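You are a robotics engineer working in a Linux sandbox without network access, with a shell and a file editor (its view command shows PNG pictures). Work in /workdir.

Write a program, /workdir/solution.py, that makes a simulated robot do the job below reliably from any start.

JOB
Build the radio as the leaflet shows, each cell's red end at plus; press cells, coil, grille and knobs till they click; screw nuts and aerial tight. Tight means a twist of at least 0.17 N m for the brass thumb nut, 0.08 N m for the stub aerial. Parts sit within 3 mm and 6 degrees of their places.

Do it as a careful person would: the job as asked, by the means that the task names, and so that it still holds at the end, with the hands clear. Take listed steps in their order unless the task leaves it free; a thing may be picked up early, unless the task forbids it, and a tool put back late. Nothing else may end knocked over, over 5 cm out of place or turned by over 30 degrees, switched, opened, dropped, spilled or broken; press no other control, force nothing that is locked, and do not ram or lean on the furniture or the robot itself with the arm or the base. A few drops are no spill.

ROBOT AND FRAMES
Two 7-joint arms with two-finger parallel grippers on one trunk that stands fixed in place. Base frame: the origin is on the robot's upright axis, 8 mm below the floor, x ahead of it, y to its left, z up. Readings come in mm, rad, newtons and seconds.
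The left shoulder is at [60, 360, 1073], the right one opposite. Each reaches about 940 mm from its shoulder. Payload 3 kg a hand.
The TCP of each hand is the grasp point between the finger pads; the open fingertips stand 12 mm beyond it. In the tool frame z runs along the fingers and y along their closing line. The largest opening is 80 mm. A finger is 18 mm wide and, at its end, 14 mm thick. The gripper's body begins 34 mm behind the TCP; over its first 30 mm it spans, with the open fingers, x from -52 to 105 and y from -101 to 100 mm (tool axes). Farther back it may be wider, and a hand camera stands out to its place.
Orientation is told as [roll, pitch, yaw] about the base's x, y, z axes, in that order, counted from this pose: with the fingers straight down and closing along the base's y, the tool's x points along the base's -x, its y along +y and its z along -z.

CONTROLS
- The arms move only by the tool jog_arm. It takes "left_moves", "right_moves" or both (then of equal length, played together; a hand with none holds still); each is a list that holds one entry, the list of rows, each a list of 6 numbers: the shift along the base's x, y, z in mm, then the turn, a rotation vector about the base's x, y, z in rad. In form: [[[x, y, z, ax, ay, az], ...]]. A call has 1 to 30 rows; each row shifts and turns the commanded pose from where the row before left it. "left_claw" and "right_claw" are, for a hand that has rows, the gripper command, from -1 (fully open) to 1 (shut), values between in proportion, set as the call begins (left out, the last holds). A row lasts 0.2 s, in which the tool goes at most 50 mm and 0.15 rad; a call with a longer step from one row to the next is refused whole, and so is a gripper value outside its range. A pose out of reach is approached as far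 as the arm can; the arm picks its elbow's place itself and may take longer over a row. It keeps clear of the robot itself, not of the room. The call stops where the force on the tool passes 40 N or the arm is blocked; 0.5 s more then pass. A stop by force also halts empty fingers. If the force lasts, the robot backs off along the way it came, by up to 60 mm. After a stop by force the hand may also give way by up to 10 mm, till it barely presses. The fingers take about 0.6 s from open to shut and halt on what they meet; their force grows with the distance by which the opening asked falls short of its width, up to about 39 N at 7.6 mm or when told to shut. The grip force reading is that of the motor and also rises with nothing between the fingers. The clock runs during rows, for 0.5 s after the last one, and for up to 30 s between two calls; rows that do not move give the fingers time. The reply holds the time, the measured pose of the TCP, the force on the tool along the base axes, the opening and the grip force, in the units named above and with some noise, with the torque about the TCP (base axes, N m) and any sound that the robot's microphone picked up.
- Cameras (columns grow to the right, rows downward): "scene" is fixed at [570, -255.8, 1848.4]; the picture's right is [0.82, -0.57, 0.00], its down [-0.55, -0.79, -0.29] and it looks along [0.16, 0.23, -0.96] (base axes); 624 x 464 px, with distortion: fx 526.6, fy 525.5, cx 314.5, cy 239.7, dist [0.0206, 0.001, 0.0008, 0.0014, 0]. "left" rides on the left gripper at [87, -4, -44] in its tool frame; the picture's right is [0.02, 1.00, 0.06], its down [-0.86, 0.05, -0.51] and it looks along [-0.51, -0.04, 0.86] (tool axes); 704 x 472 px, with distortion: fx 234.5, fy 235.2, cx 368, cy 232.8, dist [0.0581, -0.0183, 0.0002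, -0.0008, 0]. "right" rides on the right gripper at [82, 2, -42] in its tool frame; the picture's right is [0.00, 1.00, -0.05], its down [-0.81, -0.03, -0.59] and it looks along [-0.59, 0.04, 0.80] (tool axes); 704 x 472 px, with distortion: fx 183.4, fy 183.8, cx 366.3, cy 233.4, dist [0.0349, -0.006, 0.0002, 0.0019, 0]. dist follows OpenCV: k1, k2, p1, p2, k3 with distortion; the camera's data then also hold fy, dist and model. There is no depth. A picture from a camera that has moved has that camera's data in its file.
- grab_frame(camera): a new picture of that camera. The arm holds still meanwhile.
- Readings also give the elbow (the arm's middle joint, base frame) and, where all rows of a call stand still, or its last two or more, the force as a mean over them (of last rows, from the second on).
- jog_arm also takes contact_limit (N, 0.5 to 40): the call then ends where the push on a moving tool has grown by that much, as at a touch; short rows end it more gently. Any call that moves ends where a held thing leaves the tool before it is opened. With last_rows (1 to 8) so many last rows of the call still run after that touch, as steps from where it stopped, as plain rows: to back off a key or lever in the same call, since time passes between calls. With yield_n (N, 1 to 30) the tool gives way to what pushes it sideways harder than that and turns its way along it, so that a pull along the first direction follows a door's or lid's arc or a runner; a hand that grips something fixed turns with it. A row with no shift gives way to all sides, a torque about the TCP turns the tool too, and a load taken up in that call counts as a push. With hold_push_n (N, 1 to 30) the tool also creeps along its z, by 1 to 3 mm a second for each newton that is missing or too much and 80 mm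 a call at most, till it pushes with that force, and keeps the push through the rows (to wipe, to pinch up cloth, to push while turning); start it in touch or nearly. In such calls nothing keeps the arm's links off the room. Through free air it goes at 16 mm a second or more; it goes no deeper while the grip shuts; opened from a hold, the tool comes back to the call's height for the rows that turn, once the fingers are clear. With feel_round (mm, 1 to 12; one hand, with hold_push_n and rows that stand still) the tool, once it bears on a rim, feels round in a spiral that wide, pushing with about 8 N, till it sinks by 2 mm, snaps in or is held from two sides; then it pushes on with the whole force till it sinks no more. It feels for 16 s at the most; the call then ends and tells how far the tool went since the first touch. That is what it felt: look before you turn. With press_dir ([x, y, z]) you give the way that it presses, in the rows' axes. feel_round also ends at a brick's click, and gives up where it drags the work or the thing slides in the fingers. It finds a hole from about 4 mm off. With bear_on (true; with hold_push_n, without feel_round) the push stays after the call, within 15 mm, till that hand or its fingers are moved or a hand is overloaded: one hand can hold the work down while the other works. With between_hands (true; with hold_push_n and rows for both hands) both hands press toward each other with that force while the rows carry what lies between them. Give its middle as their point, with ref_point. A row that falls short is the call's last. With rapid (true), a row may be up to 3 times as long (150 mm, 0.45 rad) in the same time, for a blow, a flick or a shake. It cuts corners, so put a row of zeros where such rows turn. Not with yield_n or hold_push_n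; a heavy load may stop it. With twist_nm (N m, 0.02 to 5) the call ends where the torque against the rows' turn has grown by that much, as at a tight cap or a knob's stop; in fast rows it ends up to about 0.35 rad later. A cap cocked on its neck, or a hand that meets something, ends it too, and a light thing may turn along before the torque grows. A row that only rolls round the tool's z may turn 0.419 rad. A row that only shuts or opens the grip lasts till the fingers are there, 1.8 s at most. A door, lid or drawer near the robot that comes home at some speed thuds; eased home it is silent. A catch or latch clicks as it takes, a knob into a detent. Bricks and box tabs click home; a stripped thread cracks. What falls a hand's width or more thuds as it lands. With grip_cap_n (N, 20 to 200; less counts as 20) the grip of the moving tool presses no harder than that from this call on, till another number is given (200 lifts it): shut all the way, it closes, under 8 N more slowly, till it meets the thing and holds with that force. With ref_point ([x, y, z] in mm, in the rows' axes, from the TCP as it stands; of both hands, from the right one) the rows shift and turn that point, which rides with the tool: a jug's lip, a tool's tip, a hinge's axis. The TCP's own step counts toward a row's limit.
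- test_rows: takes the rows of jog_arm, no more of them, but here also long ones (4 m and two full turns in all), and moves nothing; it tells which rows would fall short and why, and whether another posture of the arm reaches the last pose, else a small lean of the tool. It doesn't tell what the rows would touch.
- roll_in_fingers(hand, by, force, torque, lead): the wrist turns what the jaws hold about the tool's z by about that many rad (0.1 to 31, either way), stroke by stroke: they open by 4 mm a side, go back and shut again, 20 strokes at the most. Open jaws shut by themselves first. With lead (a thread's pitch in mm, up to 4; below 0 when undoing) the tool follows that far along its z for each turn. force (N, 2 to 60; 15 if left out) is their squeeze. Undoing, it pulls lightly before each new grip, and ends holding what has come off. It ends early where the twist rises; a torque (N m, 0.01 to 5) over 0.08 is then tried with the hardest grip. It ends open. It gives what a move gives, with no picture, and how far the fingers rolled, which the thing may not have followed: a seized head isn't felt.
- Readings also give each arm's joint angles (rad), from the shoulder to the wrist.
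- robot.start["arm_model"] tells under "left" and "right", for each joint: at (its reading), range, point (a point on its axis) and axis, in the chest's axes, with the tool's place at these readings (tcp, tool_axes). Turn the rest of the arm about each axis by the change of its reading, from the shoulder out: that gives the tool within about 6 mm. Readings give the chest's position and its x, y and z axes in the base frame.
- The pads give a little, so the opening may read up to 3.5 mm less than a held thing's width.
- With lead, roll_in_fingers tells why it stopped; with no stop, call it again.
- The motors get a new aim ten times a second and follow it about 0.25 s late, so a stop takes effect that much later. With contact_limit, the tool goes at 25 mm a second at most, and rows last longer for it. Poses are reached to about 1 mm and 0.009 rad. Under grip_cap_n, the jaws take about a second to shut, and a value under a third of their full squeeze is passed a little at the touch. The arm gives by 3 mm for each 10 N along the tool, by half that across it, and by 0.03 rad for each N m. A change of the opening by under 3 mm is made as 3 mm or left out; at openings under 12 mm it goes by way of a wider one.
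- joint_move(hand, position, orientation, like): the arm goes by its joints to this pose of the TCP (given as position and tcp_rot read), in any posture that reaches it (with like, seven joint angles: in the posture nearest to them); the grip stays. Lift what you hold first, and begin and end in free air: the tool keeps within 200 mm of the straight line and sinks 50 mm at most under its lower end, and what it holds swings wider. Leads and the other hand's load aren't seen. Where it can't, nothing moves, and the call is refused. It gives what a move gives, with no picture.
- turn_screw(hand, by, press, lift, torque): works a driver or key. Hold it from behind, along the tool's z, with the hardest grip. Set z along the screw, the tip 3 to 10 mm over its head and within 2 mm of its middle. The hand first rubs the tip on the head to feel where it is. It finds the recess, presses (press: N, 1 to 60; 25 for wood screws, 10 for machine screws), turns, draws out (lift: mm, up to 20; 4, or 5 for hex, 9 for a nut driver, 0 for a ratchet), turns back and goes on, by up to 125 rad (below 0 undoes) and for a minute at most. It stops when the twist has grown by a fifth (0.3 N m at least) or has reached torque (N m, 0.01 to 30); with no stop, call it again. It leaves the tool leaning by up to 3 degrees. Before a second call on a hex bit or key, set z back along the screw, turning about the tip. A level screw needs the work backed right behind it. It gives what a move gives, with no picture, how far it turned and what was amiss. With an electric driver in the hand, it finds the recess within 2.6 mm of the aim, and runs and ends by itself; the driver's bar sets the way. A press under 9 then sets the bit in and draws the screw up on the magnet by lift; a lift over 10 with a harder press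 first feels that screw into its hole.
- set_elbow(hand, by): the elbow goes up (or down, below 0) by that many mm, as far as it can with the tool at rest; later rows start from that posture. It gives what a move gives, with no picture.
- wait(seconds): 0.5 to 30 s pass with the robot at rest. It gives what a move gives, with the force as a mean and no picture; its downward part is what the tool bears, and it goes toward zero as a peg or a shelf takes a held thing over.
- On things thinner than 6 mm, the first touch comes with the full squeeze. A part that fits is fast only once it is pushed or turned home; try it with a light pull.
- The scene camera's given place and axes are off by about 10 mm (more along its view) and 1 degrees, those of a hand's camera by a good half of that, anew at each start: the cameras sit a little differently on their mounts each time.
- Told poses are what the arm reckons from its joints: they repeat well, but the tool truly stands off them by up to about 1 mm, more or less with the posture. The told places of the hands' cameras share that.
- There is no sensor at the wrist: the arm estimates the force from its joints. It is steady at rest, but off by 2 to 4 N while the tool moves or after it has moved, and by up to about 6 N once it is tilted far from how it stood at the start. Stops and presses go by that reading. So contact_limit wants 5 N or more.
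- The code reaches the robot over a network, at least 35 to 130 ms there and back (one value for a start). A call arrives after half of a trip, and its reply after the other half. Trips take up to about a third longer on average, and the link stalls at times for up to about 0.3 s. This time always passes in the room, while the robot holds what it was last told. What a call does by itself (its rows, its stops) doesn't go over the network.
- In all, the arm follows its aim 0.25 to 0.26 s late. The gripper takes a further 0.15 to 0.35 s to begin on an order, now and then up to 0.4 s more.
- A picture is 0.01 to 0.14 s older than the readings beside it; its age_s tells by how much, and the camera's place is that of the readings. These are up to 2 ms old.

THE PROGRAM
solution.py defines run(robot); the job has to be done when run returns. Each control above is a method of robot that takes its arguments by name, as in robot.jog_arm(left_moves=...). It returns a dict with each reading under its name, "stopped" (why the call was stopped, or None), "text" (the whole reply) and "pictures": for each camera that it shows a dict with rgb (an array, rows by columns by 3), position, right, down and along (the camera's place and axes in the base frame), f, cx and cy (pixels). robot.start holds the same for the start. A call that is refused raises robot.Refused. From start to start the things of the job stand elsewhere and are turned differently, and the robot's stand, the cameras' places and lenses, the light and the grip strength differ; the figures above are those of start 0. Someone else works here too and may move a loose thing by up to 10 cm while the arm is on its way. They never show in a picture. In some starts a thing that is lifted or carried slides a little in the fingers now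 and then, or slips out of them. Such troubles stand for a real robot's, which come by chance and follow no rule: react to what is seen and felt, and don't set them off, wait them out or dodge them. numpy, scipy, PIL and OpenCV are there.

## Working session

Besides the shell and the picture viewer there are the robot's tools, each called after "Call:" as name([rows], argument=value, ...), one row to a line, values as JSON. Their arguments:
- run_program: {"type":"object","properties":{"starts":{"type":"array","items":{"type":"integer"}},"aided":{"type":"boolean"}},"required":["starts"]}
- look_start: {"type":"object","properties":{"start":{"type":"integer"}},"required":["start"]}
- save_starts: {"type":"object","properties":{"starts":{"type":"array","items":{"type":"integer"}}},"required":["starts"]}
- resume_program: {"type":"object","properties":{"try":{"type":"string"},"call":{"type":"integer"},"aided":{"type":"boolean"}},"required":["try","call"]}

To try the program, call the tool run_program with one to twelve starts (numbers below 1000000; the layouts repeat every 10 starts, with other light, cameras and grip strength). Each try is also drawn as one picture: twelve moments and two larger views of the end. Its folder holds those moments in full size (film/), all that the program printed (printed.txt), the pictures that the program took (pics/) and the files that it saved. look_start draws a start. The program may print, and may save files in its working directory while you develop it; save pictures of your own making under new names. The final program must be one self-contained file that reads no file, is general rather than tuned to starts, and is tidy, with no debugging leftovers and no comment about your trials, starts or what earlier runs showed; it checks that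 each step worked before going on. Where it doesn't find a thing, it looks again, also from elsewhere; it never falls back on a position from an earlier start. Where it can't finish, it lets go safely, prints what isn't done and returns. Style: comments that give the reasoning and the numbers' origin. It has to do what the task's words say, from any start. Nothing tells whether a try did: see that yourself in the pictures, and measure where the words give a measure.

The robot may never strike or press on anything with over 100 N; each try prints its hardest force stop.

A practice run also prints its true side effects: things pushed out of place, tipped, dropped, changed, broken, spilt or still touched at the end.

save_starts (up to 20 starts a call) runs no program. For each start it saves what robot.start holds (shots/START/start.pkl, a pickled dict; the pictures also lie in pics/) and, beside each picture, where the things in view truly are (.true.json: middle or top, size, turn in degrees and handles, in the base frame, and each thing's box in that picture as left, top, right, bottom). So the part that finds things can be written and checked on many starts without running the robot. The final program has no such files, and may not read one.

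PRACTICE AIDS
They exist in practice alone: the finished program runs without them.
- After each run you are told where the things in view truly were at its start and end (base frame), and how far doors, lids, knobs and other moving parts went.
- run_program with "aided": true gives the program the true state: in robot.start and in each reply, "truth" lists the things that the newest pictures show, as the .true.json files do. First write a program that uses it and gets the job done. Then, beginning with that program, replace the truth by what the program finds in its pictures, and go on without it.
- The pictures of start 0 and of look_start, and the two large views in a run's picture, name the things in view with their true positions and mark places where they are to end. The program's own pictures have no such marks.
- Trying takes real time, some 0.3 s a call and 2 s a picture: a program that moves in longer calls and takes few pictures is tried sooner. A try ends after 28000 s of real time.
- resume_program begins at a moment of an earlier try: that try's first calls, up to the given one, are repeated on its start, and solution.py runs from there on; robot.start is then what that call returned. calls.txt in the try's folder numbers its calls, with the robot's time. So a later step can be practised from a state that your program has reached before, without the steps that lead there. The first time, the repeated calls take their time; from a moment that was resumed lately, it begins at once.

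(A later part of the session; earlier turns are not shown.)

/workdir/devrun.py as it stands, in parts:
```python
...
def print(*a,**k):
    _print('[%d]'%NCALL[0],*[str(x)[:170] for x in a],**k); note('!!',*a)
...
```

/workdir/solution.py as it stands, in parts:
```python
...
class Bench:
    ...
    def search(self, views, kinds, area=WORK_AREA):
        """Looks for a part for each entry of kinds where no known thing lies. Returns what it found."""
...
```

View /workdir/runs/054_start1800/film.png

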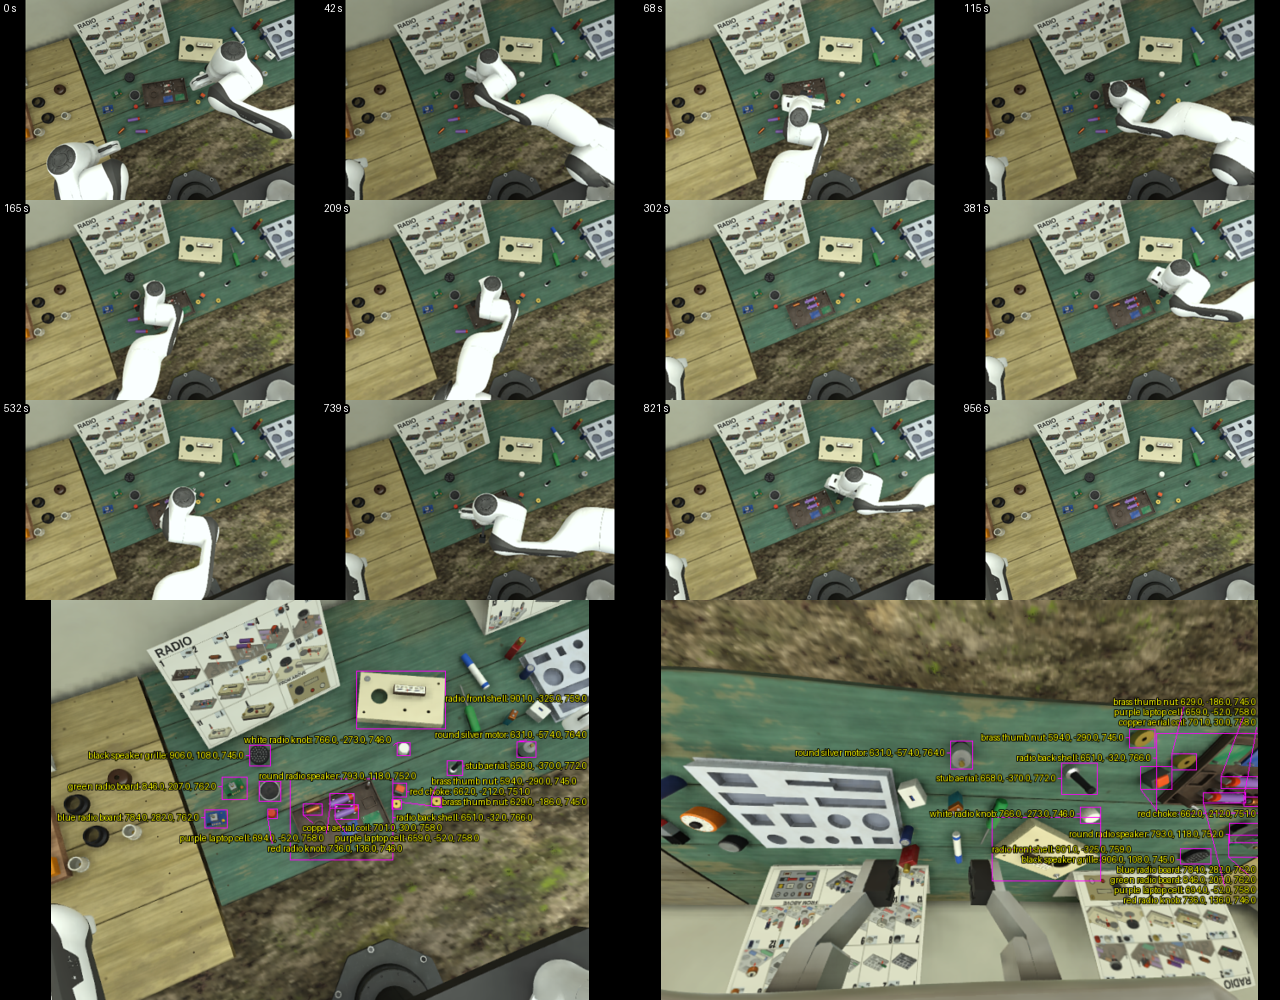

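```bash
cd /workdir; sed -n 1325,1375p solution.py; python3 - <<'E'
import glob,re,collections
d=collections.defaultdict(list)
for f in glob.glob('runs/0[2-5]*/log.txt'):
    kind=None
    for l in open(f):
        m=re.search(r'\] take ([a-z ]+?) (left|right) ',l)
        if m: kind=m[1]
        m=re.search(r'\] took ([\d.]+) ([\d.]+)',l)
        if m and kind: d[(kind,float(m[1]))].append(float(m[2]))
import numpy as np
for k,v in sorted(d.items()):
    if len(v)>3:
        v=np.array(v)-k[1]; print(k,len(v),np.round(np.percentile(v,[0,2,25,50,75,98,100]),1))
E
python3 - <<'E'
from PIL import Image
ims=[Image.open(f'/workdir/runs/054_start1800/pics/{n}_right.png') for n in ('196','199')]
W=Image.new('RGB',(1408,472))
for i,m in enumerate(ims): W.paste(m.crop((190,115,542,351)).resize((704,472),Image.LANCZOS),(704*i,0))
W.save('/tmp/a.png')
E
```

```text
LENGTHWISE, CROSSWISE = (0, np.pi), (np.pi / 2, -np.pi / 2)
TIP = 12.0  # the fingertips stand this far beyond the TCP
PLAY = 12.0  # the fingers come down this much wider than the part
# How each part is held to be fitted: (the TCP in the part's frame, headings, the part's width).
# The heights keep the fingertips off the bench and the seat, and the hand's body, 34 mm behind
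# the TCP, over the posts, the shafts and the aerial.
BOARD_GRIP = [((0, 0, 23), LENGTHWISE + CROSSWISE, 18)]
GRIPS = {
    "coil": [((0, 0, 6.5), LENGTHWISE, 15.3)],
    "cell": [((0, 0, 5.5), LENGTHWISE, 17.3)],
    "choke": [((x, 0, 26), LENGTHWISE, 24) for x in (-4, 4)] + [((0, 0, 26), CROSSWISE, 28)],
    "speaker": [((0, 0, 28), ALL_ROUND, 56)],
    "blue board": BOARD_GRIP,
    "green board": BOARD_GRIP,
    "front": [((0, 20, 42), LENGTHWISE, 24)],
    "nut": [((0, 0, 15), ALL_ROUND, 25)],
    "grille": [((0, 0, 19), ALL_ROUND, 56)],
    "red knob": [((0, 0, 16), ALL_ROUND, 24)],
    "white knob": [((0, 0, 16), ALL_ROUND, 32)],
    "aerial": [((0, 0, 44), ALL_ROUND, 11.5)],
}
# Where a part can be pinched to move it, however it lies: (the point between the pads, headings, width).
BOARD_PINCH = [((0, 0, 17), LENGTHWISE + CROSSWISE, 18), ((0, 0, 35), ALL_ROUND, 6), ((0, 0, 43), ALL_ROUND, 6)]
PINCHES = {
    "coil": [((x, 0, 0), LENGTHWISE, 15.3) for x in range(-16, 17, 8)] + [((0, 0, 0), CROSSWISE, 52)],
    "cell": [((x, 0, 0), LENGTHWISE, 17.3) for x in range(-24, 25, 8)] + [((0, 0, 0), CROSSWISE, 65)],
    "choke": [way for side in (-7, 0, 7) for z in (6, 13, 19)
              for way in (((side, 0, z), LENGTHWISE, 24), ((0, side, z), CROSSWISE, 28))],
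    "speaker": [((0, 0, 24), ALL_ROUND, 56), ((0, 0, 7), ALL_ROUND, 27)],
    "blue board": BOARD_PINCH,
    "green board": BOARD_PINCH,
    "front": [((0, 20, 38), LENGTHWISE, 24)],
    "nut": [((0, 0, z), ALL_ROUND, 25) for z in (8, 12)],
    "grille": [((0, 0, 10), ALL_ROUND, 56)],
    "red knob": [((0, 0, z), ALL_ROUND, 23.5) for z in (7, 13)],
    "white knob": [((0, 0, z), ALL_ROUND, 31.5) for z in (7, 13)],
    "aerial": [((0, 0, 34), ALL_ROUND, 11.5), ((0, 0, 52), ALL_ROUND, 11.5)],
}
# Leaning outward by 0.8 rad, the fingers reach 90 mm further. Beyond 1 rad the wrist meets the bench.
STEEPEST = 1.01
HEAD_DOWN = 2.3  # tilted further than this, a part can't be stood up by leaning one hand
# Costs that outweigh all others: for a grip that doesn't hold a part square, and for one
# that has failed before or has less than about 1.3 mm of room.
ROUGH, RISKY = 50, 100
# Views of a place from all round: (turn from the arm's bearing, lean, mm back, mm up).
ALL_ROUND_VIEWS = ((0, 0.5, 60, 115), (1.3, -0.1, 0, 130), (-1.3, -0.1, 0, 130), (-2.7, -0.35, -10, 130))

# The camera's line of sight to what lies just under the fingers, in the tool frame.
SIGHT = [Solid(frame((19, 0, -6), (0, 2.3, 0)), (6, 6), 90, True, None, "")]

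# local: the tool in the part's frame; stance: how the part is to lie when it is put down.
('aerial', 11.5) 150 [-2.3 -1.6 -0.7 -0.6 -0.4 -0.1  0. ]
('blue board', 6.0) 14 [-1.5 -1.4 -1.2 -0.8  0.1  0.5  0.5]
('blue board', 18.0) 127 [-1.1 -1.1 -0.9 -0.8 -0.7  0.   0.1]
('cell', 17.3) 316 [-1.  -1.  -0.8 -0.8 -0.7 -0.5 -0.5]
('cell', 65.0) 18 [-1.1 -1.  -0.8 -0.8 -0.7 -0.5 -0.5]
('choke', 24.0) 124 [-0.6 -0.5 -0.3 -0.2 -0.2  0.2  0.2]
('choke', 28.0) 26 [-0.7 -0.7 -0.6 -0.5 -0.4  0.1  0.1]
('coil', 15.3) 142 [-1.2 -1.  -0.8 -0.7 -0.7 -0.5 -0.5]
('coil', 52.0) 12 [-1.  -1.  -0.9 -0.9 -0.9 -0.8 -0.8]
('front', 24.0) 103 [-0.6 -0.5 -0.3 -0.3 -0.2 -0.2 -0.1]
('green board', 6.0) 4 [-0.1 -0.1 -0.1  0.2  0.5  0.6  0.6]
('green board', 18.0) 147 [-1.1 -1.1 -0.9 -0.8 -0.7  0.1  0.1]
('grille', 56.0) 169 [-2.1 -2.  -1.9 -1.7 -1.4 -1.2 -1.1]
('nut', 25.0) 215 [-2.7 -2.6 -2.3 -1.2 -0.9 -0.8 -0.7]
('red knob', 23.5) 36 [-1.9 -1.8 -1.6 -1.  -0.7 -0.3 -0.1]
('red knob', 24.0) 93 [-2.3 -2.2 -2.1 -1.2 -1.  -0.8 -0.8]
('speaker', 27.0) 6 [-0.1 -0.1 -0.1  0.1  0.2  0.2  0.2]
('speaker', 56.0) 133 [-1.9 -1.8 -1.4 -1.2 -1.  -0.6 -0.5]
('white knob', 31.5) 37 [-2.3 -2.3 -1.9 -1.4 -1.1 -0.5 -0.2]
('white knob', 32.0) 83 [-2.6 -2.5 -1.6 -1.2 -1.  -0.8 -0.8]
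```

View /tmp/a.png

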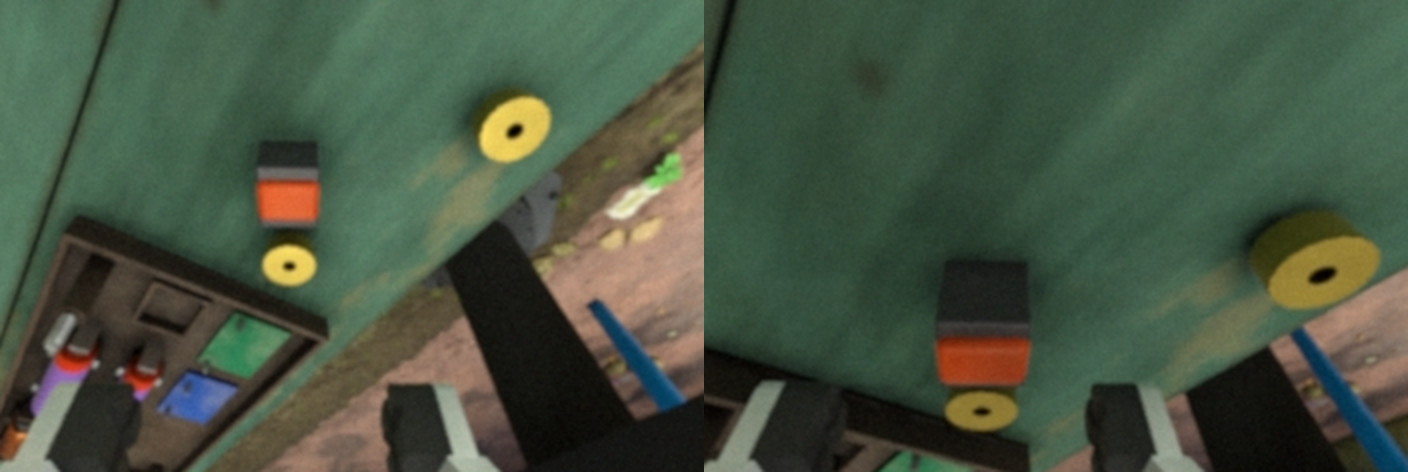

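```bash
cd /workdir; sed -n 470,905p solution.py
```

```text
        return np.array(maps)

    def sample(self, pixels, image=None):
        image = self.image if image is None else image
        count = pixels.size // 2
        # OpenCV takes at most 32767 points in a row, so they are laid out in a block.
        block = np.resize(pixels.astype(np.float32), (count // 1024 + 1, 1024, 2))
        values = cv2.remap(image, block, None, cv2.INTER_LINEAR, borderMode=cv2.BORDER_REPLICATE)
        return values.reshape((-1,) + image.shape[2:])[:count].reshape(pixels.shape[:-1] + image.shape[2:])


# ---------------------------------------------------------------- fitting models to edges


class Outline:
    """The edges of a model that one view should show, and the edges found near them."""

    def __init__(self, view, solids, pose, key=None):
        self.view = view
        eye = apply(inv(pose), view.camera[:3, 3])
        step = max(1.2, 2.5 * length(eye) / view.focal[0])  # a point every 2.5 pixels
        parts = [solid.edge_points(eye, step) for solid in solids if solid.edges]
        self.points, self.ways = (np.vstack(column) for column in zip(*parts))
        self.owner = np.concatenate([[i] * len(part[0]) for i, part in enumerate(parts)])
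        keep = ~hidden(solids, eye, self.points)
        keep[keep] = view.sees(apply(pose, self.points[keep]), key)
        # An edge that is seen end on has no direction in the picture.
        keep &= np.abs(np.sum(unit(self.points - eye) * self.ways, 1)) < 0.95
        self.points, self.ways, self.owner = self.points[keep], self.ways[keep], self.owner[keep]

    def pixels(self, in_camera):
        return self.view.pixels(apply(in_camera, self.points))

    def lay(self, in_camera):
        self.start = self.pixels(in_camera)
        self.along = unit(self.view.pixels(apply(in_camera, self.points + 0.1 * self.ways)) - self.start)
        self.across = self.along[:, ::-1] * (1, -1)

    def profile(self, in_camera, reach):
        """Samples the change of colour across each edge, reach pixels to both sides."""
        self.lay(in_camera)
        offsets = np.arange(-np.ceil(reach) - 1, np.ceil(reach) + 1.1, 0.5)
        line = self.start[:, None] + offsets[:, None] * self.across[:, None]
        colour = sum(self.view.sample(line + shift * self.along[:, None]) for shift in (-1.2, 0, 1.2)) / 3
        change = colour[:, 2:] - colour[:, :-2]
        self.offsets, self.change = offsets[1:-1], length(change)
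        self.floor = edge_floor(length(colour.mean(1)))[:, None]

    def match(self, in_camera, reach):
        """Picks for each point the best edge near it."""
        self.profile(in_camera, reach)
        before, here, after = self.change[:, :-2], self.change[:, 1:-1], self.change[:, 2:]
        offsets = self.offsets[1:-1] + 0.25 * (after - before) / np.maximum(2 * here - before - after, 1e-6)
        strength = np.where((here >= before) & (here > after), here ** 2 / (here ** 2 + self.floor ** 2), 0)
        merit = strength * np.sqrt(here) * np.exp(-0.5 * np.clip(offsets / (0.6 * reach), -9, 9) ** 2)
        best = (np.arange(len(merit)), merit.argmax(1))
        self.weight = strength[best]
        self.miss = np.where(self.weight > 0, offsets[best], 0)

    def shifts(self, in_camera):
        return np.sum((self.pixels(in_camera) - self.start) * self.across, 1)


def seek_edges(outlines, placer, ranges, values):
    """Tries a grid of values, each within its range, for the best agreement of edges.

    Over so short a way the pixels move about in proportion to the values.
    """
    values, free = np.array(values, float), np.flatnonzero(ranges)
    nudged = [placer(values + np.eye(len(values))[i] * ranges[i] * 0.01) for i in free]
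    slopes = []
    for index, (outline, pose) in enumerate(zip(outlines, placer(values))):
        outline.lay(pose)
        slopes.append(np.array([(outline.pixels(poses[index]) - outline.start) * 100 for poses in nudged]))
    # Grid steps of about 2 pixels, as wide as an edge shows in the maps.
    travel = np.sqrt(np.mean(np.sum(np.concatenate(slopes, 1) ** 2, 2), 1))
    counts = np.ceil(travel / 2)
    while np.prod(2 * counts + 1) > 60000:
        counts[np.argmin(travel / (counts - 0.99))] -= 1
    grid = np.stack(np.meshgrid(*[np.linspace(-1, 1, int(2 * n + 1)) for n in counts]), -1).reshape(-1, len(free))
    score = np.zeros(len(grid))
    stride = 1 + sum(len(outline.points) for outline in outlines) // 350
    for outline, slope in zip(outlines, slopes):
        maps, (wide, high) = outline.view.edge_maps, outline.view.shape
        way = np.round(np.arctan2(outline.across[:, 1], outline.across[:, 0]) * 8 / np.pi).astype(int) % 8
        for i in range(0, len(way), stride):
            x, y = (outline.start[i] + 0.5 + grid @ slope[:, i]).astype(int).T
            score += maps[way[i]][np.clip(y, 0, high - 1), np.clip(x, 0, wide - 1)]
    values[free] += grid[score.argmax()] * np.array(ranges)[free]
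    return values


def solve_edges(outlines, placer, spreads, values, widths):
    """One step of robust least squares toward the edges that the outlines have matched.

    placer(values) gives the model's pose in each outline's camera; spreads tell how far each
    value may plausibly be from 0. Returns the values and the share of the edges found there.
    """
    def shifts(at):
        return np.concatenate([outline.shifts(pose) for outline, pose in zip(outlines, placer(at))])

    spreads, now = np.array(spreads, float), shifts(values)
    slopes = np.array([(shifts(values + nudge) - now) * 1e3 for nudge in np.diag(spreads * 1e-3)]).T
    miss = np.concatenate([outline.miss for outline in outlines]) - now
    weight = np.concatenate([outline.weight for outline in outlines])
    step = np.zeros(len(values))
    for width in widths:
        trust = weight / (1 + ((miss - slopes @ step) / width) ** 2)
        step = np.linalg.solve(slopes.T @ (slopes * trust[:, None]) + np.eye(len(values)),
                               slopes.T @ (trust * miss) - values / spreads)
    support = weight * (np.abs(miss - slopes @ step) < 1.0)
    return values + step * spreads, float(support.sum() / (len(support) + 3))


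def fit_edges(outlines, placer, spreads, values, reaches):
    """Moves values until the outlines lie on the pictures' edges, looking ever less far."""
    values, support = np.array(values, float), 0.0
    for reach in reaches:
        for outline, pose in zip(outlines, placer(values)):
            outline.match(pose, reach)
        values, support = solve_edges(outlines, placer, spreads, values, np.array([0.6, 0.4, 0.3, 0.3]) * reach)
    return values, support


def moved(pose, values):
    """The pose shifted along its own axes, then turned about its z and, with 6 values, tipped."""
    return pose @ frame(values[:3], (*(values[4:6] if len(values) > 4 else (0, 0)), values[3]))


def fit_model(views, solids, pose, ranges, spreads, key=None, axes=None):
    """The pose near this one at which the model agrees best with the views, and its support.

    ranges tell how far to search and spreads how far off it may plausibly be: along x, y, z
    and about z, x, y of axes (if none are given, the model's own).
    """
    axes = pose if axes is None else axes
    values, support, offset = np.zeros(len(spreads)), 0.0, inv(axes) @ pose
    for stage, reaches in enumerate(((3, 2), (2, 1.5, 1.5))):
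        outlines = [Outline(view, solids, moved(axes, values) @ offset, key) for view in views]
        outlines = [outline for outline in outlines if len(outline.points) > 8]
        if not outlines:
            return pose, 0.0
        cameras = [inv(outline.view.camera) for outline in outlines]

        def placer(at):
            return [camera @ moved(axes, at) @ offset for camera in cameras]

        if stage == 0 and np.any(ranges):
            values = seek_edges(outlines, placer, np.r_[ranges, np.zeros(len(values) - len(ranges))], values)
        values, support = fit_edges(outlines, placer, spreads, values, reaches)
    return moved(axes, values) @ offset, support


def calibrate(views, shell):
    """Finds how one hand's camera truly sits, from views of the back shell from all round.

    Returns the camera's correction, the shell's pose as that arm reckons it, and the support.
    """
    solids, outlines = MODELS["back"], []
    for view in views:
        # A camera sits up to 7 mm off, so at first each view gets a pose of the shell of its own.
        pose, support = fit_model([view], solids, shell, (11, 11, 9, 0.03), (9, 9, 9, 0.05, 0.003, 0.003))
        if support > 0.3:
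            outlines.append(Outline(view, solids, pose))
            outlines[-1].match(inv(view.camera) @ pose, 1.5)
    if len(outlines) < 3:
        return np.eye(4), shell, 0.0

    def placer(at):
        return [inv(outline.view.camera @ frame(at[4:7], at[7:])) @ moved(shell, at[:4]) for outline in outlines]

    spreads, values = (20, 20, 20, 0.1, 4, 4, 4, 0.01, 0.01, 0.01), np.zeros(10)
    for widths in ((20, 10, 5), (4, 2, 1)):
        values, _ = solve_edges(outlines, placer, spreads, values, widths)
    outlines = [Outline(view, solids, moved(shell, values[:4])) for view in views]
    outlines = [outline for outline in outlines if len(outline.points) > 8]
    values, support = fit_edges(outlines, placer, spreads, values, (3, 2, 1.5, 1.5))
    return frame(values[4:7], values[7:]), moved(shell, values[:4]), support


# ---------------------------------------------------------------- finding parts


@functools.cache
def painted_points(kind):
    """For each paint of a part, points spread over it and their outward directions."""
    found, step = {}, np.clip(OUTLINES[kind].radius / 10, 3.5, 10)
    for solid in MODELS[kind]:
        points, outward, on_top = solid.face_points(step)
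        for paint, which in zip(solid.paint, (~on_top, on_top)):
            if paint:
                found.setdefault(paint, []).append(np.c_[points, outward][which])
    return {paint: np.hsplit(np.vstack(rows), 2) for paint, rows in found.items()}


def paints_facing(kind, eye):
    """For each paint, the points on it that show from eye, and not at a grazing angle."""
    for paint, (points, outward) in painted_points(kind).items():
        points = points[np.sum(unit(eye - points) * outward, 1) > 0.35]
        yield paint, points[~hidden(MODELS[kind], eye, points)]


@functools.cache
def marks_of(kind):
    """(paint, points, weight): where a part shows each paint from above, and a ring where it doesn't."""
    # From straight above, the aerial shows next to nothing.
    eye = np.array([2000.0 if kind == "aerial" else 0, 0, 2000])
    marks = [(paint, points) for paint, points in paints_facing(kind, eye) if len(points)]
    paint, points = max(marks, key=lambda mark: len(mark[1]))
    rim, outward = OUTLINES[kind].rim(0, OUTLINES[kind].radius / 6)
    ring = rim + (3 + OUTLINES[kind].radius / 10) * outward + UP * points[:, 2].mean()
    weights = np.sqrt([len(mark[1]) for mark in marks])
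    return [(*mark, weight) for mark, weight in zip(marks, weights / weights.sum())] + [(paint, ring, -1.2)]


class Ground:
    """A patch of the bench as a grid, and the paints that some views show over it."""

    def __init__(self, views, low, high, level, step):
        self.views, self.level, self.step = views, level, step
        self.points = np.stack(np.meshgrid(np.arange(low[0], high[0], step), np.arange(low[1], high[1], step),
                                           [level], indexing="ij"), -1)[:, :, 0]
        self.labels = functools.cache(self.labels)
        self.share = functools.cache(self.share)

    def labels(self, height):
        points = self.points.reshape(-1, 3) + UP * height
        return np.array([view.paints_at(points).reshape(self.points.shape[:2]) for view in self.views])

    def share(self, paint, height):
        """For each place, which share of the views that see it show this paint."""
        labels = self.labels(height)
        return (shows(labels, paint).sum(0) / ((labels != UNSEEN).sum(0) + 0.2)).astype(np.float32)

    def likely_poses(self, kind, count, where=True):
        """The poses at which the part's colours fit best, one for each place."""
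        outline, (rows, columns) = OUTLINES[kind], self.points.shape[:2]
        turns = 1 if outline.is_round else int(np.pi * outline.radius / (1.5 * self.step)) * 2
        yaws, pad = np.arange(turns) * 2 * np.pi / turns, int(outline.radius / self.step) + 8
        scores = np.zeros((turns, rows, columns), np.float32)
        for paint, points, weight in marks_of(kind):
            heights = np.round((points[:, 2] + REST.get(kind, 0)) / 4.5) * 4.5
            for height in np.unique(heights):
                share = np.pad(self.share(paint, height), pad) * np.float32(weight / len(points))
                for score, yaw in zip(scores, yaws):
                    cells = np.round(apply(flat(0, 0, 0, yaw), points[heights == height]) / self.step).astype(int)
                    for i, j, _ in cells + pad:
                        score += share[i:i + rows, j:j + columns]
        # The floor, the leaflet and the next table show such colours too, but have no bench round them.
        around = cv2.GaussianBlur(self.share("bench", 0), (0, 0), outline.radius / self.step)
        best, poses = scores.max(0) * np.clip(4 * around, 0.4, 1) * where, []
        while len(poses) < count and best.max() > 0.2:
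            i, j = np.unravel_index(best.argmax(), best.shape)
            poses.append(raised(flat(*self.points[i, j], yaws[scores[:, i, j].argmax()]), REST.get(kind, 0)))
            best[length(self.points - self.points[i, j]) < 1.3 * outline.size.min() + 4] = 0
        return poses


def colour_fit(views, kind, pose, key=None):
    """How well the views show the part's paints where they should, from 0 to 1."""
    hits = {paint: [] for paint in painted_points(kind)}
    for view in views:
        for paint, points in paints_facing(kind, apply(inv(pose), view.camera[:3, 3])):
            points = apply(pose, points)
            hits[paint].extend(shows(view.paints_at(points[view.sees(points, key)]), paint))
    # Each paint counts alike, unless hardly any of it is in sight.
    weights = [len(row) / (len(row) + 10) for row in hits.values()]
    share = np.dot(weights, [sum(row) / (len(row) + 1) for row in hits.values()]) / (sum(weights) + 1e-3)
    # Deep in the hand's shadow colours tell little, so clear edges alone may confirm a known thing.
    return max(float(share), 0.35 if key else 0)


def examine(views, kind, pose, reach, key=None, flips=False):
    """Fits a part that lies within reach mm of this pose. Returns its pose and the fit's quality."""
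    outline, results = OUTLINES[kind], []
    turn = 0 if outline.is_round else min(0.25, reach / outline.radius)
    for flip in (0, np.pi) if flips and kind in FLIPPED else (0,):
        fitted, support = fit_model(views, MODELS[kind], pose @ flat(0, 0, 0, flip), (reach, reach, 0, turn),
                                    (reach + 2, reach + 2, 0.7, 2 * turn + 0.01 * (not outline.is_round) + 1e-6), key)
        results.append((fitted, support * colour_fit(views, kind, fitted, key)))
    return max(results, key=lambda result: result[1])


# ---------------------------------------------------------------- finding a part that has fallen


def orientations(kind):
    """All the ways in which a part may lie, in steps of about 12 mm at its rim."""
    outline = OUTLINES[kind]
    step, steepest = min(0.4, 12 / outline.radius), 0.5 if kind == "front" else np.pi / 2 if kind in REST else np.pi
    for tilt in np.linspace(0, steepest, round(steepest / step) + 1):
        cone, circle = (spaced(0, 2 * np.pi, step / max(sine, 1e-3)) for sine in (np.sin(tilt), 1))
        yaws, spins = (cone, (0,)) if outline.is_round else (circle, LENGTHWISE if kind in REST else cone)
        for yaw, spin in itertools.product(yaws, spins):
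            yield flat(0, 0, 0, yaw) @ frame(turn=(0, tilt, 0)) @ flat(0, 0, 0, spin)


def accounted_for(view):
    """Marks the pixels that show a known thing in its own colour."""
    covers = collections.defaultdict(lambda: np.zeros(view.labels.shape, np.uint8))
    for _, solids, pose in view.others:
        for solid in solids:
            corners = apply(pose @ solid.pose, np.vstack([solid.rim(level, 6)[0] for level in (0, 1)]))
            pixels, seen = view.in_picture(corners)
            paints = {"drab"} if solid is DIAL else set(solid.paint) - {None}
            for paint in paints if seen.any() else ():
                cv2.fillConvexPoly(covers[paint], cv2.convexHull(np.round(pixels).astype(np.int32)), 1)
    known, tint = np.zeros(view.labels.shape, bool), view.measures()[2]
    for paint, cover in covers.items():
        cover = (cover > 0) & shows(view.labels, paint)
        if paint == "cream" and cover.any():  # white goes by the same name, but is bluer by about 0.15
            cover &= tint < np.median(tint[cover]) + 0.08
        known |= cover
    return cv2.dilate(known.astype(np.uint8), np.ones((3, 3), np.uint8))


def paint_votes(view, kind, points):
    """For each paint of a part: 3 where a point shows in it (2 if on a known thing), 0 in another, 1 if hidden."""
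    labels, known = view.paints_at(points), view.sample(view.project(points), accounted_for(view))
    for _, solids, pose in view.others:
        if solids is MODELS["front"]:  # nothing else hides much
            labels[hidden(solids[:1], apply(inv(pose), view.camera[:3, 3]), apply(inv(pose), points), -3)] = UNSEEN
    return np.array([np.where(shows(labels, paint), 3 - known, labels == UNSEEN) for paint in painted_points(kind)],
                    np.int16)


def tumbled_poses(views, kind, place, cloud, shunned=(), reach=90, count=24):
    """The poses, at any tilt, on the bench or on the cloud near a place, at which a part's colours fit best."""
    outline = OUTLINES[kind]
    step = np.clip(outline.radius / 8, 3, 8)
    pad, wide, high = (int(size / step) + 1 for size in (outline.radius, reach, 75 + outline.height / 2))
    ranges = [np.arange(-pad, high + pad)] + [np.arange(-wide - pad, wide + pad)] * 2
    cells = np.stack(np.meshgrid(*ranges, indexing="ij"), -1).reshape(-1, 3)[:, [1, 2, 0]]
    # In the flattened block, a shift in space is a shift of the index, which makes the sums fast.
    strides = np.array([len(ranges[2]), 1, len(ranges[2]) ** 2])
    inner = np.flatnonzero((np.abs(cells[:, :2]).max(1) < wide) & (cells[:, 2] > 0) & (cells[:, 2] < high))
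    for point in shunned:
        inner = inner[length((place - point + step * cells[inner])[:, :2]) > min(outline.radius, 50)]
    first, span = inner[0], inner[-1] + 1 - inner[0]
    # No part lies higher than what there is under it.
    tops, props = np.zeros((2 * (wide + pad),) * 2), (cloud - place) / step
    props = props[np.abs(props[:, :2]).max(1) < wide + pad]
    np.maximum.at(tops, tuple((props[:, :2] + wide + pad).astype(int).T), props[:, 2])
    tops = cv2.dilate(tops, np.ones((2 * pad + 1,) * 2))[tuple((cells[inner, :2] + wide + pad).T)]
    votes = [(unit(view.camera[:3, 3] - place), points - outline.middle, outward, vote) for view in views
             for (points, outward), vote in zip(painted_points(kind).values(),
                                                paint_votes(view, kind, place + step * cells))]
    found, skin = [], skin_of(kind) - outline.middle
    for turn in orientations(kind):
        total, used = np.zeros(span, np.int16), 0
        for eye, points, outward, vote in votes:
            # Points are picked evenly over what shows; small patches of a paint tell much, so they get more.
            shown = np.cumsum(np.maximum(outward @ (turn[:3, :3].T @ eye), 0))
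            picks = np.searchsorted(shown, np.arange(0.5, shown[-1], np.sqrt(len(points)) / 6))
            for offset in np.round(apply(turn, points[picks]) / step).astype(int) @ strides + first:
                total += vote[offset:offset + span]
            used += len(picks)
        feet = cells[inner, 2] + (skin @ turn[2, :3]).min() / step
        resting = inner[(feet > -1) & (feet < tops + 2)]
        best = resting[total[resting - first].argmax()]
        found.append((total[best - first] - 1.5 * used, frame(place + step * cells[best]) @ turn))
    poses, tilts, alike = [], collections.Counter(), min(0.6, 18 / outline.radius)
    for _, pose in sorted(found, key=lambda entry: -entry[0]):
        # Most parts come to rest on foot, side or head, so some of each of these poses are always tried.
        tilt = round(tilt_of(pose) / np.pi, 2)
        wanted = len(poses) < count or tilts[tilt] < {0: 4, 0.5: 8, 1: 4}.get(tilt, 0)
        if wanted and not any(length(pose[:3, 3] - other[:3, 3]) < 10 and length(turn_between(pose, other)) < alike
                              for other in poses):
            poses.append(pose)
            tilts[tilt] += 1
    return [pose @ frame(-outline.middle) for pose in poses]


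def examine_tumbled(views, kind, pose, reach, key=None):
    """Like examine, for a part that may be off in height and tilt as well."""
    outline = OUTLINES[kind]
    turns = np.array([not outline.is_round, kind not in REST, True]) * 1.5 / outline.radius
    pose, support = fit_model(views, MODELS[kind], pose, reach * np.r_[1, 1, 1, turns],
                              (reach + 1) * np.r_[1, 1, 1, turns + 1e-6], key, pose @ frame(outline.middle))
    if kind in REST:  # a rod is the same all round, so its y is laid level
        pose = pose @ frame(turn=(-np.arctan2(pose[2, 1], pose[2, 2]), 0, 0))
    return pose, support * colour_fit(views, kind, pose, key)


# ---------------------------------------------------------------- arms

SIDE = {"left": 1, "right": -1}
SHOULDER = {hand: np.array([60.0, 360.0 * side, 1073.0]) for hand, side in SIDE.items()}
FINGERS_DOWN = np.diag([-1.0, 1.0, -1.0, 1.0])
# From the arm model: the wrist lies 207 mm behind the TCP and 88 mm aside, and at most 719 mm
# from the shoulder. Exact work stays further inside, since a straight arm feels forces badly.
WRIST_BACK, WRIST_ASIDE = 207.0, 88.0
FULL_STRETCH, EASY_STRETCH = 715.0, 704.0
# Its housing is taken as balls along the sixth joint's axis; the forearm joins it on the inner side.
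# As the arm picks its elbow's place, either end of that axis may dip by this much (rad).
WRIST_RADIUS, WRIST_SPAN, WRIST_DIP = 45.0, (-40, 0, 40, 80), 0.3
# The last joint runs from -3.65 to 2.08 rad; 0.2 rad is kept in hand at both ends.
TWIST_MIDDLE, TWIST_RANGE = -0.785, 2.66
LEAST_BEND = -0.38  # the same for the sixth joint, which ends at -0.58


class Trouble(Exception):
    """A step didn't work out."""


def tool_pose(xyz, heading, lean=0.0):
    """The hand with its camera looking toward heading and the fingers leaning that way."""
    return flat(*xyz, heading) @ frame(turn=(0, -lean, 0)) @ FINGERS_DOWN


def heading_of(tool):
    return float(np.arctan2(-tool[0, 1], tool[1, 1]))


def lean_of(tool):
    return float(np.arctan2(-tool[2, 0], -tool[2, 2]))


def withdrawn(tool, height):
    """The hand this much higher, on the way that leads straight out from between its fingers."""
    way = UP - tool[:3, 1] * tool[2, 1]
    return frame(way * height / way[2]) @ tool


def bearing(hand, point):
    return float(np.arctan2(point[1] - SHOULDER[hand][1], point[0] - SHOULDER[hand][0]))


def twist_of(hand, tool):
    """About what the last joint reads at this pose, counted from the middle of its range."""
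    return wrap(SIDE[hand] * (heading_of(tool) - bearing(hand, tool[:3, 3])) - TWIST_MIDDLE)


def wrist_of(hand, tool):
    axis = tool[:3, 2]
    joint = tool[:3, 3] - WRIST_BACK * axis
```

```bash
cd /workdir; sed -n 1060,1322p solution.py; sed -n 1575,1605p solution.py; sed -n 1905,1985p solution.py
```

```text
        return View(picture, self.lenses[hand], self.pose(hand), self.opening(hand))


# ---------------------------------------------------------------- what lies on the bench

KIT = ["back", "front", "coil", "cell", "cell", "choke", "speaker", "blue board", "green board",
       "nut", "nut", "grille", "red knob", "white knob", "aerial"]
WORK_AREA = np.array([(440, -520), (1040, 460)])  # all that the arms can get at
USUAL_LEVEL = 731.0  # only a first guess at the bench's height, good to about 10 mm
# True parts fit with a quality of 0.4 to 0.9, in the hand's shadow with as little as 0.25; an empty
# place gives less than 0.15. A long part that was moved lengthwise still shows half its edges.
SURE, BEYOND_DOUBT, STILL_THERE = 0.33, 0.45, 0.2
LONG_THERE = {"front": 0.55, "cell": 0.45, "coil": 0.43}


def clearance(solids, pose, points, cap=20.0):
    """How far these solids stay from the points, up to cap."""
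    reach = max(length(solid.middle) + solid.radius for solid in solids) + cap
    local, least = apply(inv(pose), points[np.abs(points - pose[:3, 3]).max(1) < reach]), cap
    for solid in solids:
        near = local[np.sum((local - solid.middle) ** 2, 1) < (solid.radius + least) ** 2]
        if len(near):
            least = min(least, solid.distance(near).min())
    return least


def gap(kind, pose, points):
    """How far the points lie from a part's outline, seen from above."""
    outline = OUTLINES[kind]
    local = np.abs(apply(inv(flat(*pose[:3, 3], yaw_of(pose))), points)[:, :2])
    if outline.is_round:
        return length(local) - outline.size[0]
    return length(np.maximum(local - outline.size, 0)) + np.minimum((local - outline.size).max(1), 0)


def footprint(kind, pose):
    """Points along a part's outline."""
    return apply(pose, OUTLINES[kind].rim(0, 8)[0])


def closed(mask, width):
    """The mask with the gaps under this many cells wide filled in."""
    padded = np.pad(mask, width).astype(np.uint8)
    return cv2.morphologyEx(padded, cv2.MORPH_CLOSE, np.ones((width, width)))[width:-width, width:-width] > 0


def nearest_views(views, kind, pose, key=None):
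    """The three nearest of the views in which nothing hides the middle of the part's top."""
    top = np.array([[*apply(pose, OUTLINES[kind].middle)[:2], heights_of(kind, pose).max()]])
    return sorted((view for view in views if view.sees(top, key)[0]),
                  key=lambda view: length(view.camera[:3, 3] - top[0]))[:3]


class Thing:
    """A part of the kit. It lies on the bench, or rides on a hand or on the back shell."""

    def __init__(self, kind, pose):
        self.kind, self.solids, self.outline = kind, MODELS[kind], OUTLINES[kind]
        self.local, self.carrier = pose, None
        self.fitted = None  # the step that it has been used for

    @property
    def pose(self):
        return self.carrier() @ self.local if self.carrier else self.local

    @property
    def place(self):
        return self.pose[:3, 3]

    def put(self, pose, carrier=None):
        self.local, self.carrier = inv(carrier()) @ pose if carrier else pose, carrier


class Bench:
    """Keeps track of the things by the hands' cameras."""

    def __init__(self, arms):
        self.arms, self.things, self.level = arms, [], USUAL_LEVEL
        self.ground, self.bare, self.clutter = None, None, np.zeros((0, 3))
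        self.last_seen = {}  # for each kind, where such a part went missing
        self.searched = collections.defaultdict(list)  # and where else it has been looked for since
        self.strictness = collections.defaultdict(lambda: 1.0)  # and which share of the usual quality is asked of it

    def loose(self, kind):
        return [thing for thing in self.things if thing.kind == kind and not thing.fitted]

    def is_tumbled(self, thing):
        """Whether the thing lies otherwise than upright on the bench."""
        return tilt_of(thing.pose) > 0.08 or thing.place[2] - REST.get(thing.kind, 0) > self.level + 3

    def strike_off(self, thing, shift=0):
        self.things.remove(thing)
        self.last_seen[thing.kind] = np.r_[(thing.place + shift)[:2], self.level]

    def found_again(self, thing):
        """A thing that turns up just where it was missed shows poorly there, so less is asked of it next time."""
        self.searched[thing.kind].clear()
        if thing.kind in self.last_seen:
            unmoved = length((thing.place - self.last_seen.pop(thing.kind))[:2]) < 3
            self.strictness[thing.kind] = max(0.5, 0.7 * self.strictness[thing.kind]) if unmoved else 1.0

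    def cloud(self, *but):
        """Points on all the things."""
        return np.vstack([np.zeros((0, 3))] + [apply(thing.pose, skin_of(thing.kind))
                                               for thing in self.things if thing not in but])

    def look(self, hand):
        return self.furnish([self.arms.look(hand)])[0]

    def furnish(self, views):
        """Tells the views what stands in the way."""
        for view in views:
            view.others = [(thing, thing.solids, thing.pose) for thing in self.things]
        return views

    def learn_colour(self, views):
        """The bench fills most of the work area, so the median there is its colour."""
        points = np.array([(x, y, self.level) for x in range(570, 930, 6) for y in range(-380, 380, 6)])
        views[0].lens.bench_colour = np.median(np.vstack(
            [view.sample(view.project(points[view.sees(points)])) for view in views]), 0)

    def search(self, views, kinds, area=WORK_AREA):
        """Looks for a part for each entry of kinds where no known thing lies. Returns what it found."""
        found, grounds = [], {step: Ground(views, *area, self.level, step) for step in (3, 8)}
        for kind in sorted(set(kinds)):
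            ground = grounds[8 if OUTLINES[kind].radius > 100 else 3]
            free = np.ones(ground.points.shape[:2], bool)
            for thing in self.things:
                if not thing.carrier:
                    free &= gap(thing.kind, thing.pose, ground.points.reshape(-1, 3)).reshape(free.shape) > 3
            for pose in ground.likely_poses(kind, kinds.count(kind) + 3, free):
                for _ in range(2):  # colours tell the turn only roughly, so a second fit starts from the first
                    pose, quality = examine(nearest_views(views, kind, pose), kind, pose, ground.step + 2, flips=True)
                    found.append((kind, pose, quality))
        wanted, taken = list(kinds), []
        for kind, pose, quality in sorted(found, key=lambda entry: -entry[2]):
            apart = all(gap(thing.kind, thing.pose, pose[None, :3, 3])[0] > 3 for thing in taken)
            if quality > SURE and kind in wanted and apart:
                wanted.remove(kind)
                taken.append(Thing(kind, pose))
        return taken

    def refit(self, views, thing, reach):
        """Measures a thing again where it should be. Returns whether it is there."""
        if self.is_tumbled(thing):
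            pose, quality = examine_tumbled(views, thing.kind, thing.pose, 0, thing)
        else:
            pose, quality = examine(views, thing.kind, thing.pose, reach, thing)
        there = quality > LONG_THERE.get(thing.kind, STILL_THERE) * self.strictness[thing.kind]
        if there:
            thing.put(pose, thing.carrier)
        return there

    def check_side(self, views, thing):
        """Checks that a squat part on the bench, which can rest on its head too, lies the way up that was thought."""
        def judged(pose):
            turn = 1e-6 if thing.outline.is_round else 0.1
            pose, support = fit_model(views, thing.solids, pose, (4, 4, 0, 0), (4, 4, 0.1, turn), thing)
            return pose, support * colour_fit(views, thing.kind, pose, thing)

        on_bench = heights_of(thing.kind, thing.pose).min() < self.level + 3
        if thing.kind in SQUAT and on_bench and abs(thing.pose[2, 2]) > 0.99:
            upright = flat(*thing.place[:2], self.level, yaw_of(thing.pose))
            fits = [judged(upright), judged(upright @ frame(UP * thing.outline.height, (np.pi, 0, 0)))]
            (_, quality), (other, rival) = fits if thing.pose[2, 2] > 0 else fits[::-1]
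            if rival > max(0.45, quality + 0.1):  # the true side fits better by 0.15 or more
                thing.put(other)
                raise Trouble(f"the {thing.kind} lies the other way up")

    def best_tumbled(self, views, kind, poses):
        """The best fit from any of these poses, or from their look-alikes, and its quality."""
        def judged(pose, reach):
            pose, quality = examine_tumbled(views, kind, pose, reach)
            skin = apply(pose, skin_of(kind))
            footing = min([skin[:, 2].min() - self.level]
                          + [clearance(thing.solids, thing.pose, skin) for thing in self.things])
            # A part rests on something. Fitted the wrong way up, it floats or sinks in by 3 mm or more.
            # Of the hollows that the models leave out, only the front shell's is deeper than 7 mm.
            footing = max(footing, min(0, skin[:, 2].min() - self.level)) if kind == "front" else footing
            likely = np.interp(footing, (-10, -7, -3.5, -1.7, 1.7, 3.5, 20), (0, 0.65, 0.65, 1, 1, 0.65, 0.3))
            is_twin = any(thing.kind == kind and length(skin.mean(0) - apply(thing.pose, skin_of(kind)).mean(0)) < 9
                          for thing in self.things)
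            return pose, 0 if is_twin else quality * likely * (1 - 0.02 * tilt_of(pose))

        def best(starts):
            return max((judged(pose, 5) for pose in starts), key=lambda fit: fit[1])[0]

        middle = frame(OUTLINES[kind].middle)
        pose = best(poses) @ middle
        turns = np.vstack([np.zeros(3), np.pi * np.eye(3), np.pi / 2 * UP])
        return judged(best([pose @ frame(turn=turn) @ inv(middle) for turn in turns]), 2)

    def review(self, views):
        """Strikes off the loose things that the views don't show in their places, and finds what is missing.

        Returns the things newly found.
        """
        for thing in [thing for thing in self.things if not thing.carrier and thing.kind != "back"]:
            near = nearest_views(self.furnish(views), thing.kind, thing.pose, thing)
            if near and not self.refit(near, thing, 4):
                self.strike_off(thing)
        known = len(self.things)
        # The front shell comes first, since it hides much and small parts could be taken for its holes.
        for kinds in (KIT[1:2], KIT[2:]):
            wanted = [kind for kind in self.missing() if kind in kinds]
            if wanted:
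                self.things += self.search(self.furnish(views), wanted)
        return self.things[known:]

    def stray_patches(self, views, kind, count):
        """Yields new places where most of a part's colours show that no known thing accounts for."""
        points = self.ground.points.reshape(-1, 3)
        score = np.max([np.mean([paint_votes(view, kind, points + UP * height) == 3 for view in self.furnish(views)], 0)
                        for height in (10, 30, 55, 60 + OUTLINES[kind].height / 2)], (0, 1)) ** 2
        blur = functools.partial(cv2.GaussianBlur, score.reshape(self.bare.shape), (0, 0))
        width = OUTLINES[kind].radius / self.ground.step / 2
        score = (blur(width) - blur(3 * width) + 0.01).ravel() * self.over_bench(points)
        if kind in self.last_seen:  # it seldom gets far
            score /= 1 + (length(points - self.last_seen[kind]) / 170) ** 3
        for _ in range(count):
            for place in self.searched[kind]:
                score[length(points - place) < 70] = -1
            self.searched[kind].append(points[score.argmax()])
            yield self.searched[kind][-1]

    def missing(self):
        return list((collections.Counter(KIT) - collections.Counter(thing.kind for thing in self.things)).elements())

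    def map_ground(self, views):
        """Notes where the bench is bare, and where other things (the leaflet, tools) stand."""
        ground = self.ground = Ground(views, *WORK_AREA, self.level, 5)
        points, shape = ground.points.reshape(-1, 3), ground.points.shape[:2]
        bare = ground.share("bench", 0) > 0.3
        for thing in self.things:
            # A part also hides a strip of the bench beside it.
            bare |= gap(thing.kind, thing.pose, points).reshape(shape) < (28 if thing.kind == "front" else 12)
        # Floor and leaflet have the colour of the bench's scuffs, but no bench all round them.
        bare |= closed(bare, 15) & (ground.share("bench", 0) + ground.share("scuff", 0) > 0.3)
        bare = cv2.medianBlur(bare.astype(np.uint8), 3)
        # Specks on the floor or the next table aren't bench: that is the one large patch.
        _, patches, stats, _ = cv2.connectedComponentsWithStats(bare, connectivity=4)
        self.bare = patches == 1 + stats[1:, cv2.CC_STAT_AREA].argmax()
        # What lies behind the bench's front edge and isn't bare is taken to rise as steeply as
        # the leaflet, which leans back by 20 degrees.
        covered = np.maximum.accumulate(self.bare, 0) & ~self.bare
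        depth = cv2.distanceTransform(covered.astype(np.uint8), cv2.DIST_L2, 3) * ground.step
        self.clutter = ground.points[covered] + np.outer(np.minimum(20 + 2.7 * depth[covered], 250), UP)

    def over_bench(self, points):
        """Whether points lie over the bench; a missing part may have left a gap of up to 95 mm in the map."""
        return self.bare_round(points, 19) > 0

    def bare_round(self, points, gaps=1):
        """How far the bare bench reaches round each point, over gaps of so many cells."""
        bare = np.pad(closed(self.bare, gaps), 1).astype(np.uint8)
        depth = cv2.distanceTransform(bare, cv2.DIST_L2, 3) * self.ground.step
        cells = np.round((points[:, :2] - WORK_AREA[0]) / self.ground.step).astype(int) + 1
        return depth[tuple(np.clip(cells, 0, np.array(depth.shape) - 1).T)]


# ---------------------------------------------------------------- handling

PARKED = {hand: tool_pose((600, 600 * side, 980), 0) for hand, side in SIDE.items()}
        """Goes straight down by depth or till it touches. Returns whether it touched."""
        stop = self.arms.move(hand, raised(self.arms.aim[hand], -depth), step=step, contact_limit=6)
        if stop and "the force on the tool" not in stop:
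            raise Trouble(f"the {hand} arm was stopped: {stop}")
        return bool(stop)

    def push(self, hand, force, rows=6, **options):
        """Presses straight down with this force for a few still rows."""
        return self.arms.jog(hand, [self.arms.aim[hand]] * rows, hold_push_n=force, press_dir=[0, 0, -1], **options)

    # ---- taking and leaving

    def approach(self, thing, grip):
        """Measures the thing from close by, ending with the fingers just over it."""
        arms, bench, hand = self.arms, self.bench, grip.hand
        tips = apply(thing.pose @ grip.local, hand_corners(round(grip.width)))[:, 2].min()
        over = 25 if thing.outline.radius > 100 else max(20, heights_of(thing.kind, thing.pose).max() - tips + 8)
        views = []
        for height, reach in ((over + 70, 6), (over, 2)):
            self.travel(hand, within_reach(hand, withdrawn(thing.pose @ grip.local, height), FULL_STRETCH))
            if abs(arms.opening(hand) - min(grip.width + 30, 80)) > 4:
                arms.set_opening(hand, grip.width + 30)
            view, skin = bench.look(hand), apply(thing.pose, skin_of(thing.kind))
            # A picture in which the radio or the fingers hide most of the thing tells nothing.
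            if view.sees(skin, thing).sum() > 0.4 * view.in_picture(skin)[1].sum():
                views.append(view)
                if not bench.refit([view], thing, reach):
                    self.lose(thing)
        bench.refit(views, thing, 0)
        bench.check_side(views, thing)

                       for place, lean in OVERVIEW] for hand, side in SIDE.items()}

    def survey(self, round_):
        """Finds the back shell, calibrates both cameras on it, and then finds the other parts."""
        bench, views = self.bench, self.overview(round_)
        for hand in SIDE:
            bench.learn_colour(views[hand])
        every = views["left"] + views["right"]
        shells = dict.fromkeys(SIDE, self.find_shell(every, "back", 0))
        for hand in ("right", "left"):
            shells[hand], close = self.learn_lens(hand, views[hand][-1], shells["right"])
        # The arms' readings differ by about 1 mm; the shell gives them a common frame.
        middle = (shells["left"][:3, 3] + shells["right"][:3, 3]) / 2
        if length(shells["left"][:3, 3] - middle) > 3:
            raise Trouble("the two hands see the back shell in different places")
        shell = flat(*middle, yaw_of(shells["left"]))
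        self.todo = [self.towards_plus(step, close, shells["left"]) for step in self.todo]
        for hand in SIDE:
            self.arms.rebase(hand, shells[hand][:3, 3] - middle, views[hand])
        bench.level, bench.things = middle[2], [Thing("back", shell)]
        bench.review(every)
        bench.map_ground(every)
        if bench.missing():
            self.take_stock(1)

    def find_shell(self, views, kind, height):
        """The pose of a shell that stands this high over the bench."""
        poses = Ground(views, *WORK_AREA, self.bench.level + height, 8).likely_poses(kind, 1)
        if not poses:
            raise Trouble(f"the {kind} shell isn't to be seen")
        return poses[0]

    def learn_lens(self, hand, overview, shell):
        """Calibrates a hand's camera on the back shell. Returns the shell's pose and the views."""
        views, lens = [overview] + self.look_round(hand, shell[:3, 3]), self.arms.lenses[hand]
        for _ in range(3):
            mount, shell, support = calibrate(views, shell)
            lens.mount = lens.mount @ mount
        if support < 0.6:  # a true fit finds about 0.8 of the edges
            lens.mount = np.eye(4)
            raise Trouble(f"the {hand} camera's pictures of the back shell don't agree")
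        return shell, views

    @staticmethod
    def towards_plus(step, views, shell):
        """Turns a cell's seat so that its red end lies at the label's plus, which stands on red."""
        if step.kind != "cell":
            return step
        field = np.array([(x, y, FLOOR - step.seat[2, 3]) for x in range(3, 15) for y in range(-6, 7)])
        seats = [step.seat @ flat(0, 0, 0, turn) for turn in LENGTHWISE]
        reds = [sum(shows(view.paints_at(apply(shell @ seat, field)), "red").sum() for view in views)
                for seat in seats]
        return step._replace(seat=seats[int(np.argmax(reds))])

    def take_stock(self, round_):
        """Looks over the whole bench again, after something wasn't as expected."""
        bench, views = self.bench, sum(self.overview(round_).values(), [])
        if "front" not in bench.missing():  # else it may have fallen onto the radio and hide it
            self.find_radio(views)
        # From afar, a part on its side can pass for an upright one, so each find is looked at closely.
        finds = bench.review(views)
        for thing in finds:
            bench.things.remove(thing)
        for kind in bench.missing():
            places = [np.r_[thing.place[:2], bench.level] for thing in finds if thing.kind == kind]
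            places += [bench.last_seen[kind]] if kind in bench.last_seen else []
            self.find_at(kind, itertools.chain(places, bench.stray_patches(views, kind, 2)))
        bench.map_ground(views)

    def find_radio(self, views):
        """Measures the radio from afar: where it was, or where its colour shows, if that fits better."""
        cover = self.cover
        pose = self.find_shell(views, cover.kind, cover.place[2] - self.bench.level)
        # Nobody turns it half round, so of its two ways the one nearer the last is taken.
        yaw = yaw_of(cover.pose) + wrap(yaw_of(pose) - yaw_of(cover.pose), np.pi)
        pose, support = self.fit_cover(views, flat(*pose[:2, 3], cover.place[2], yaw), 12)
        if support > self.fit_cover(views, cover.pose, 6)[1] + 0.03:
            self.back.put(pose @ inv(cover.pose) @ self.back.pose)
        self.measure_radio(views, 6)
        self.bench.found_again(self.back)
```

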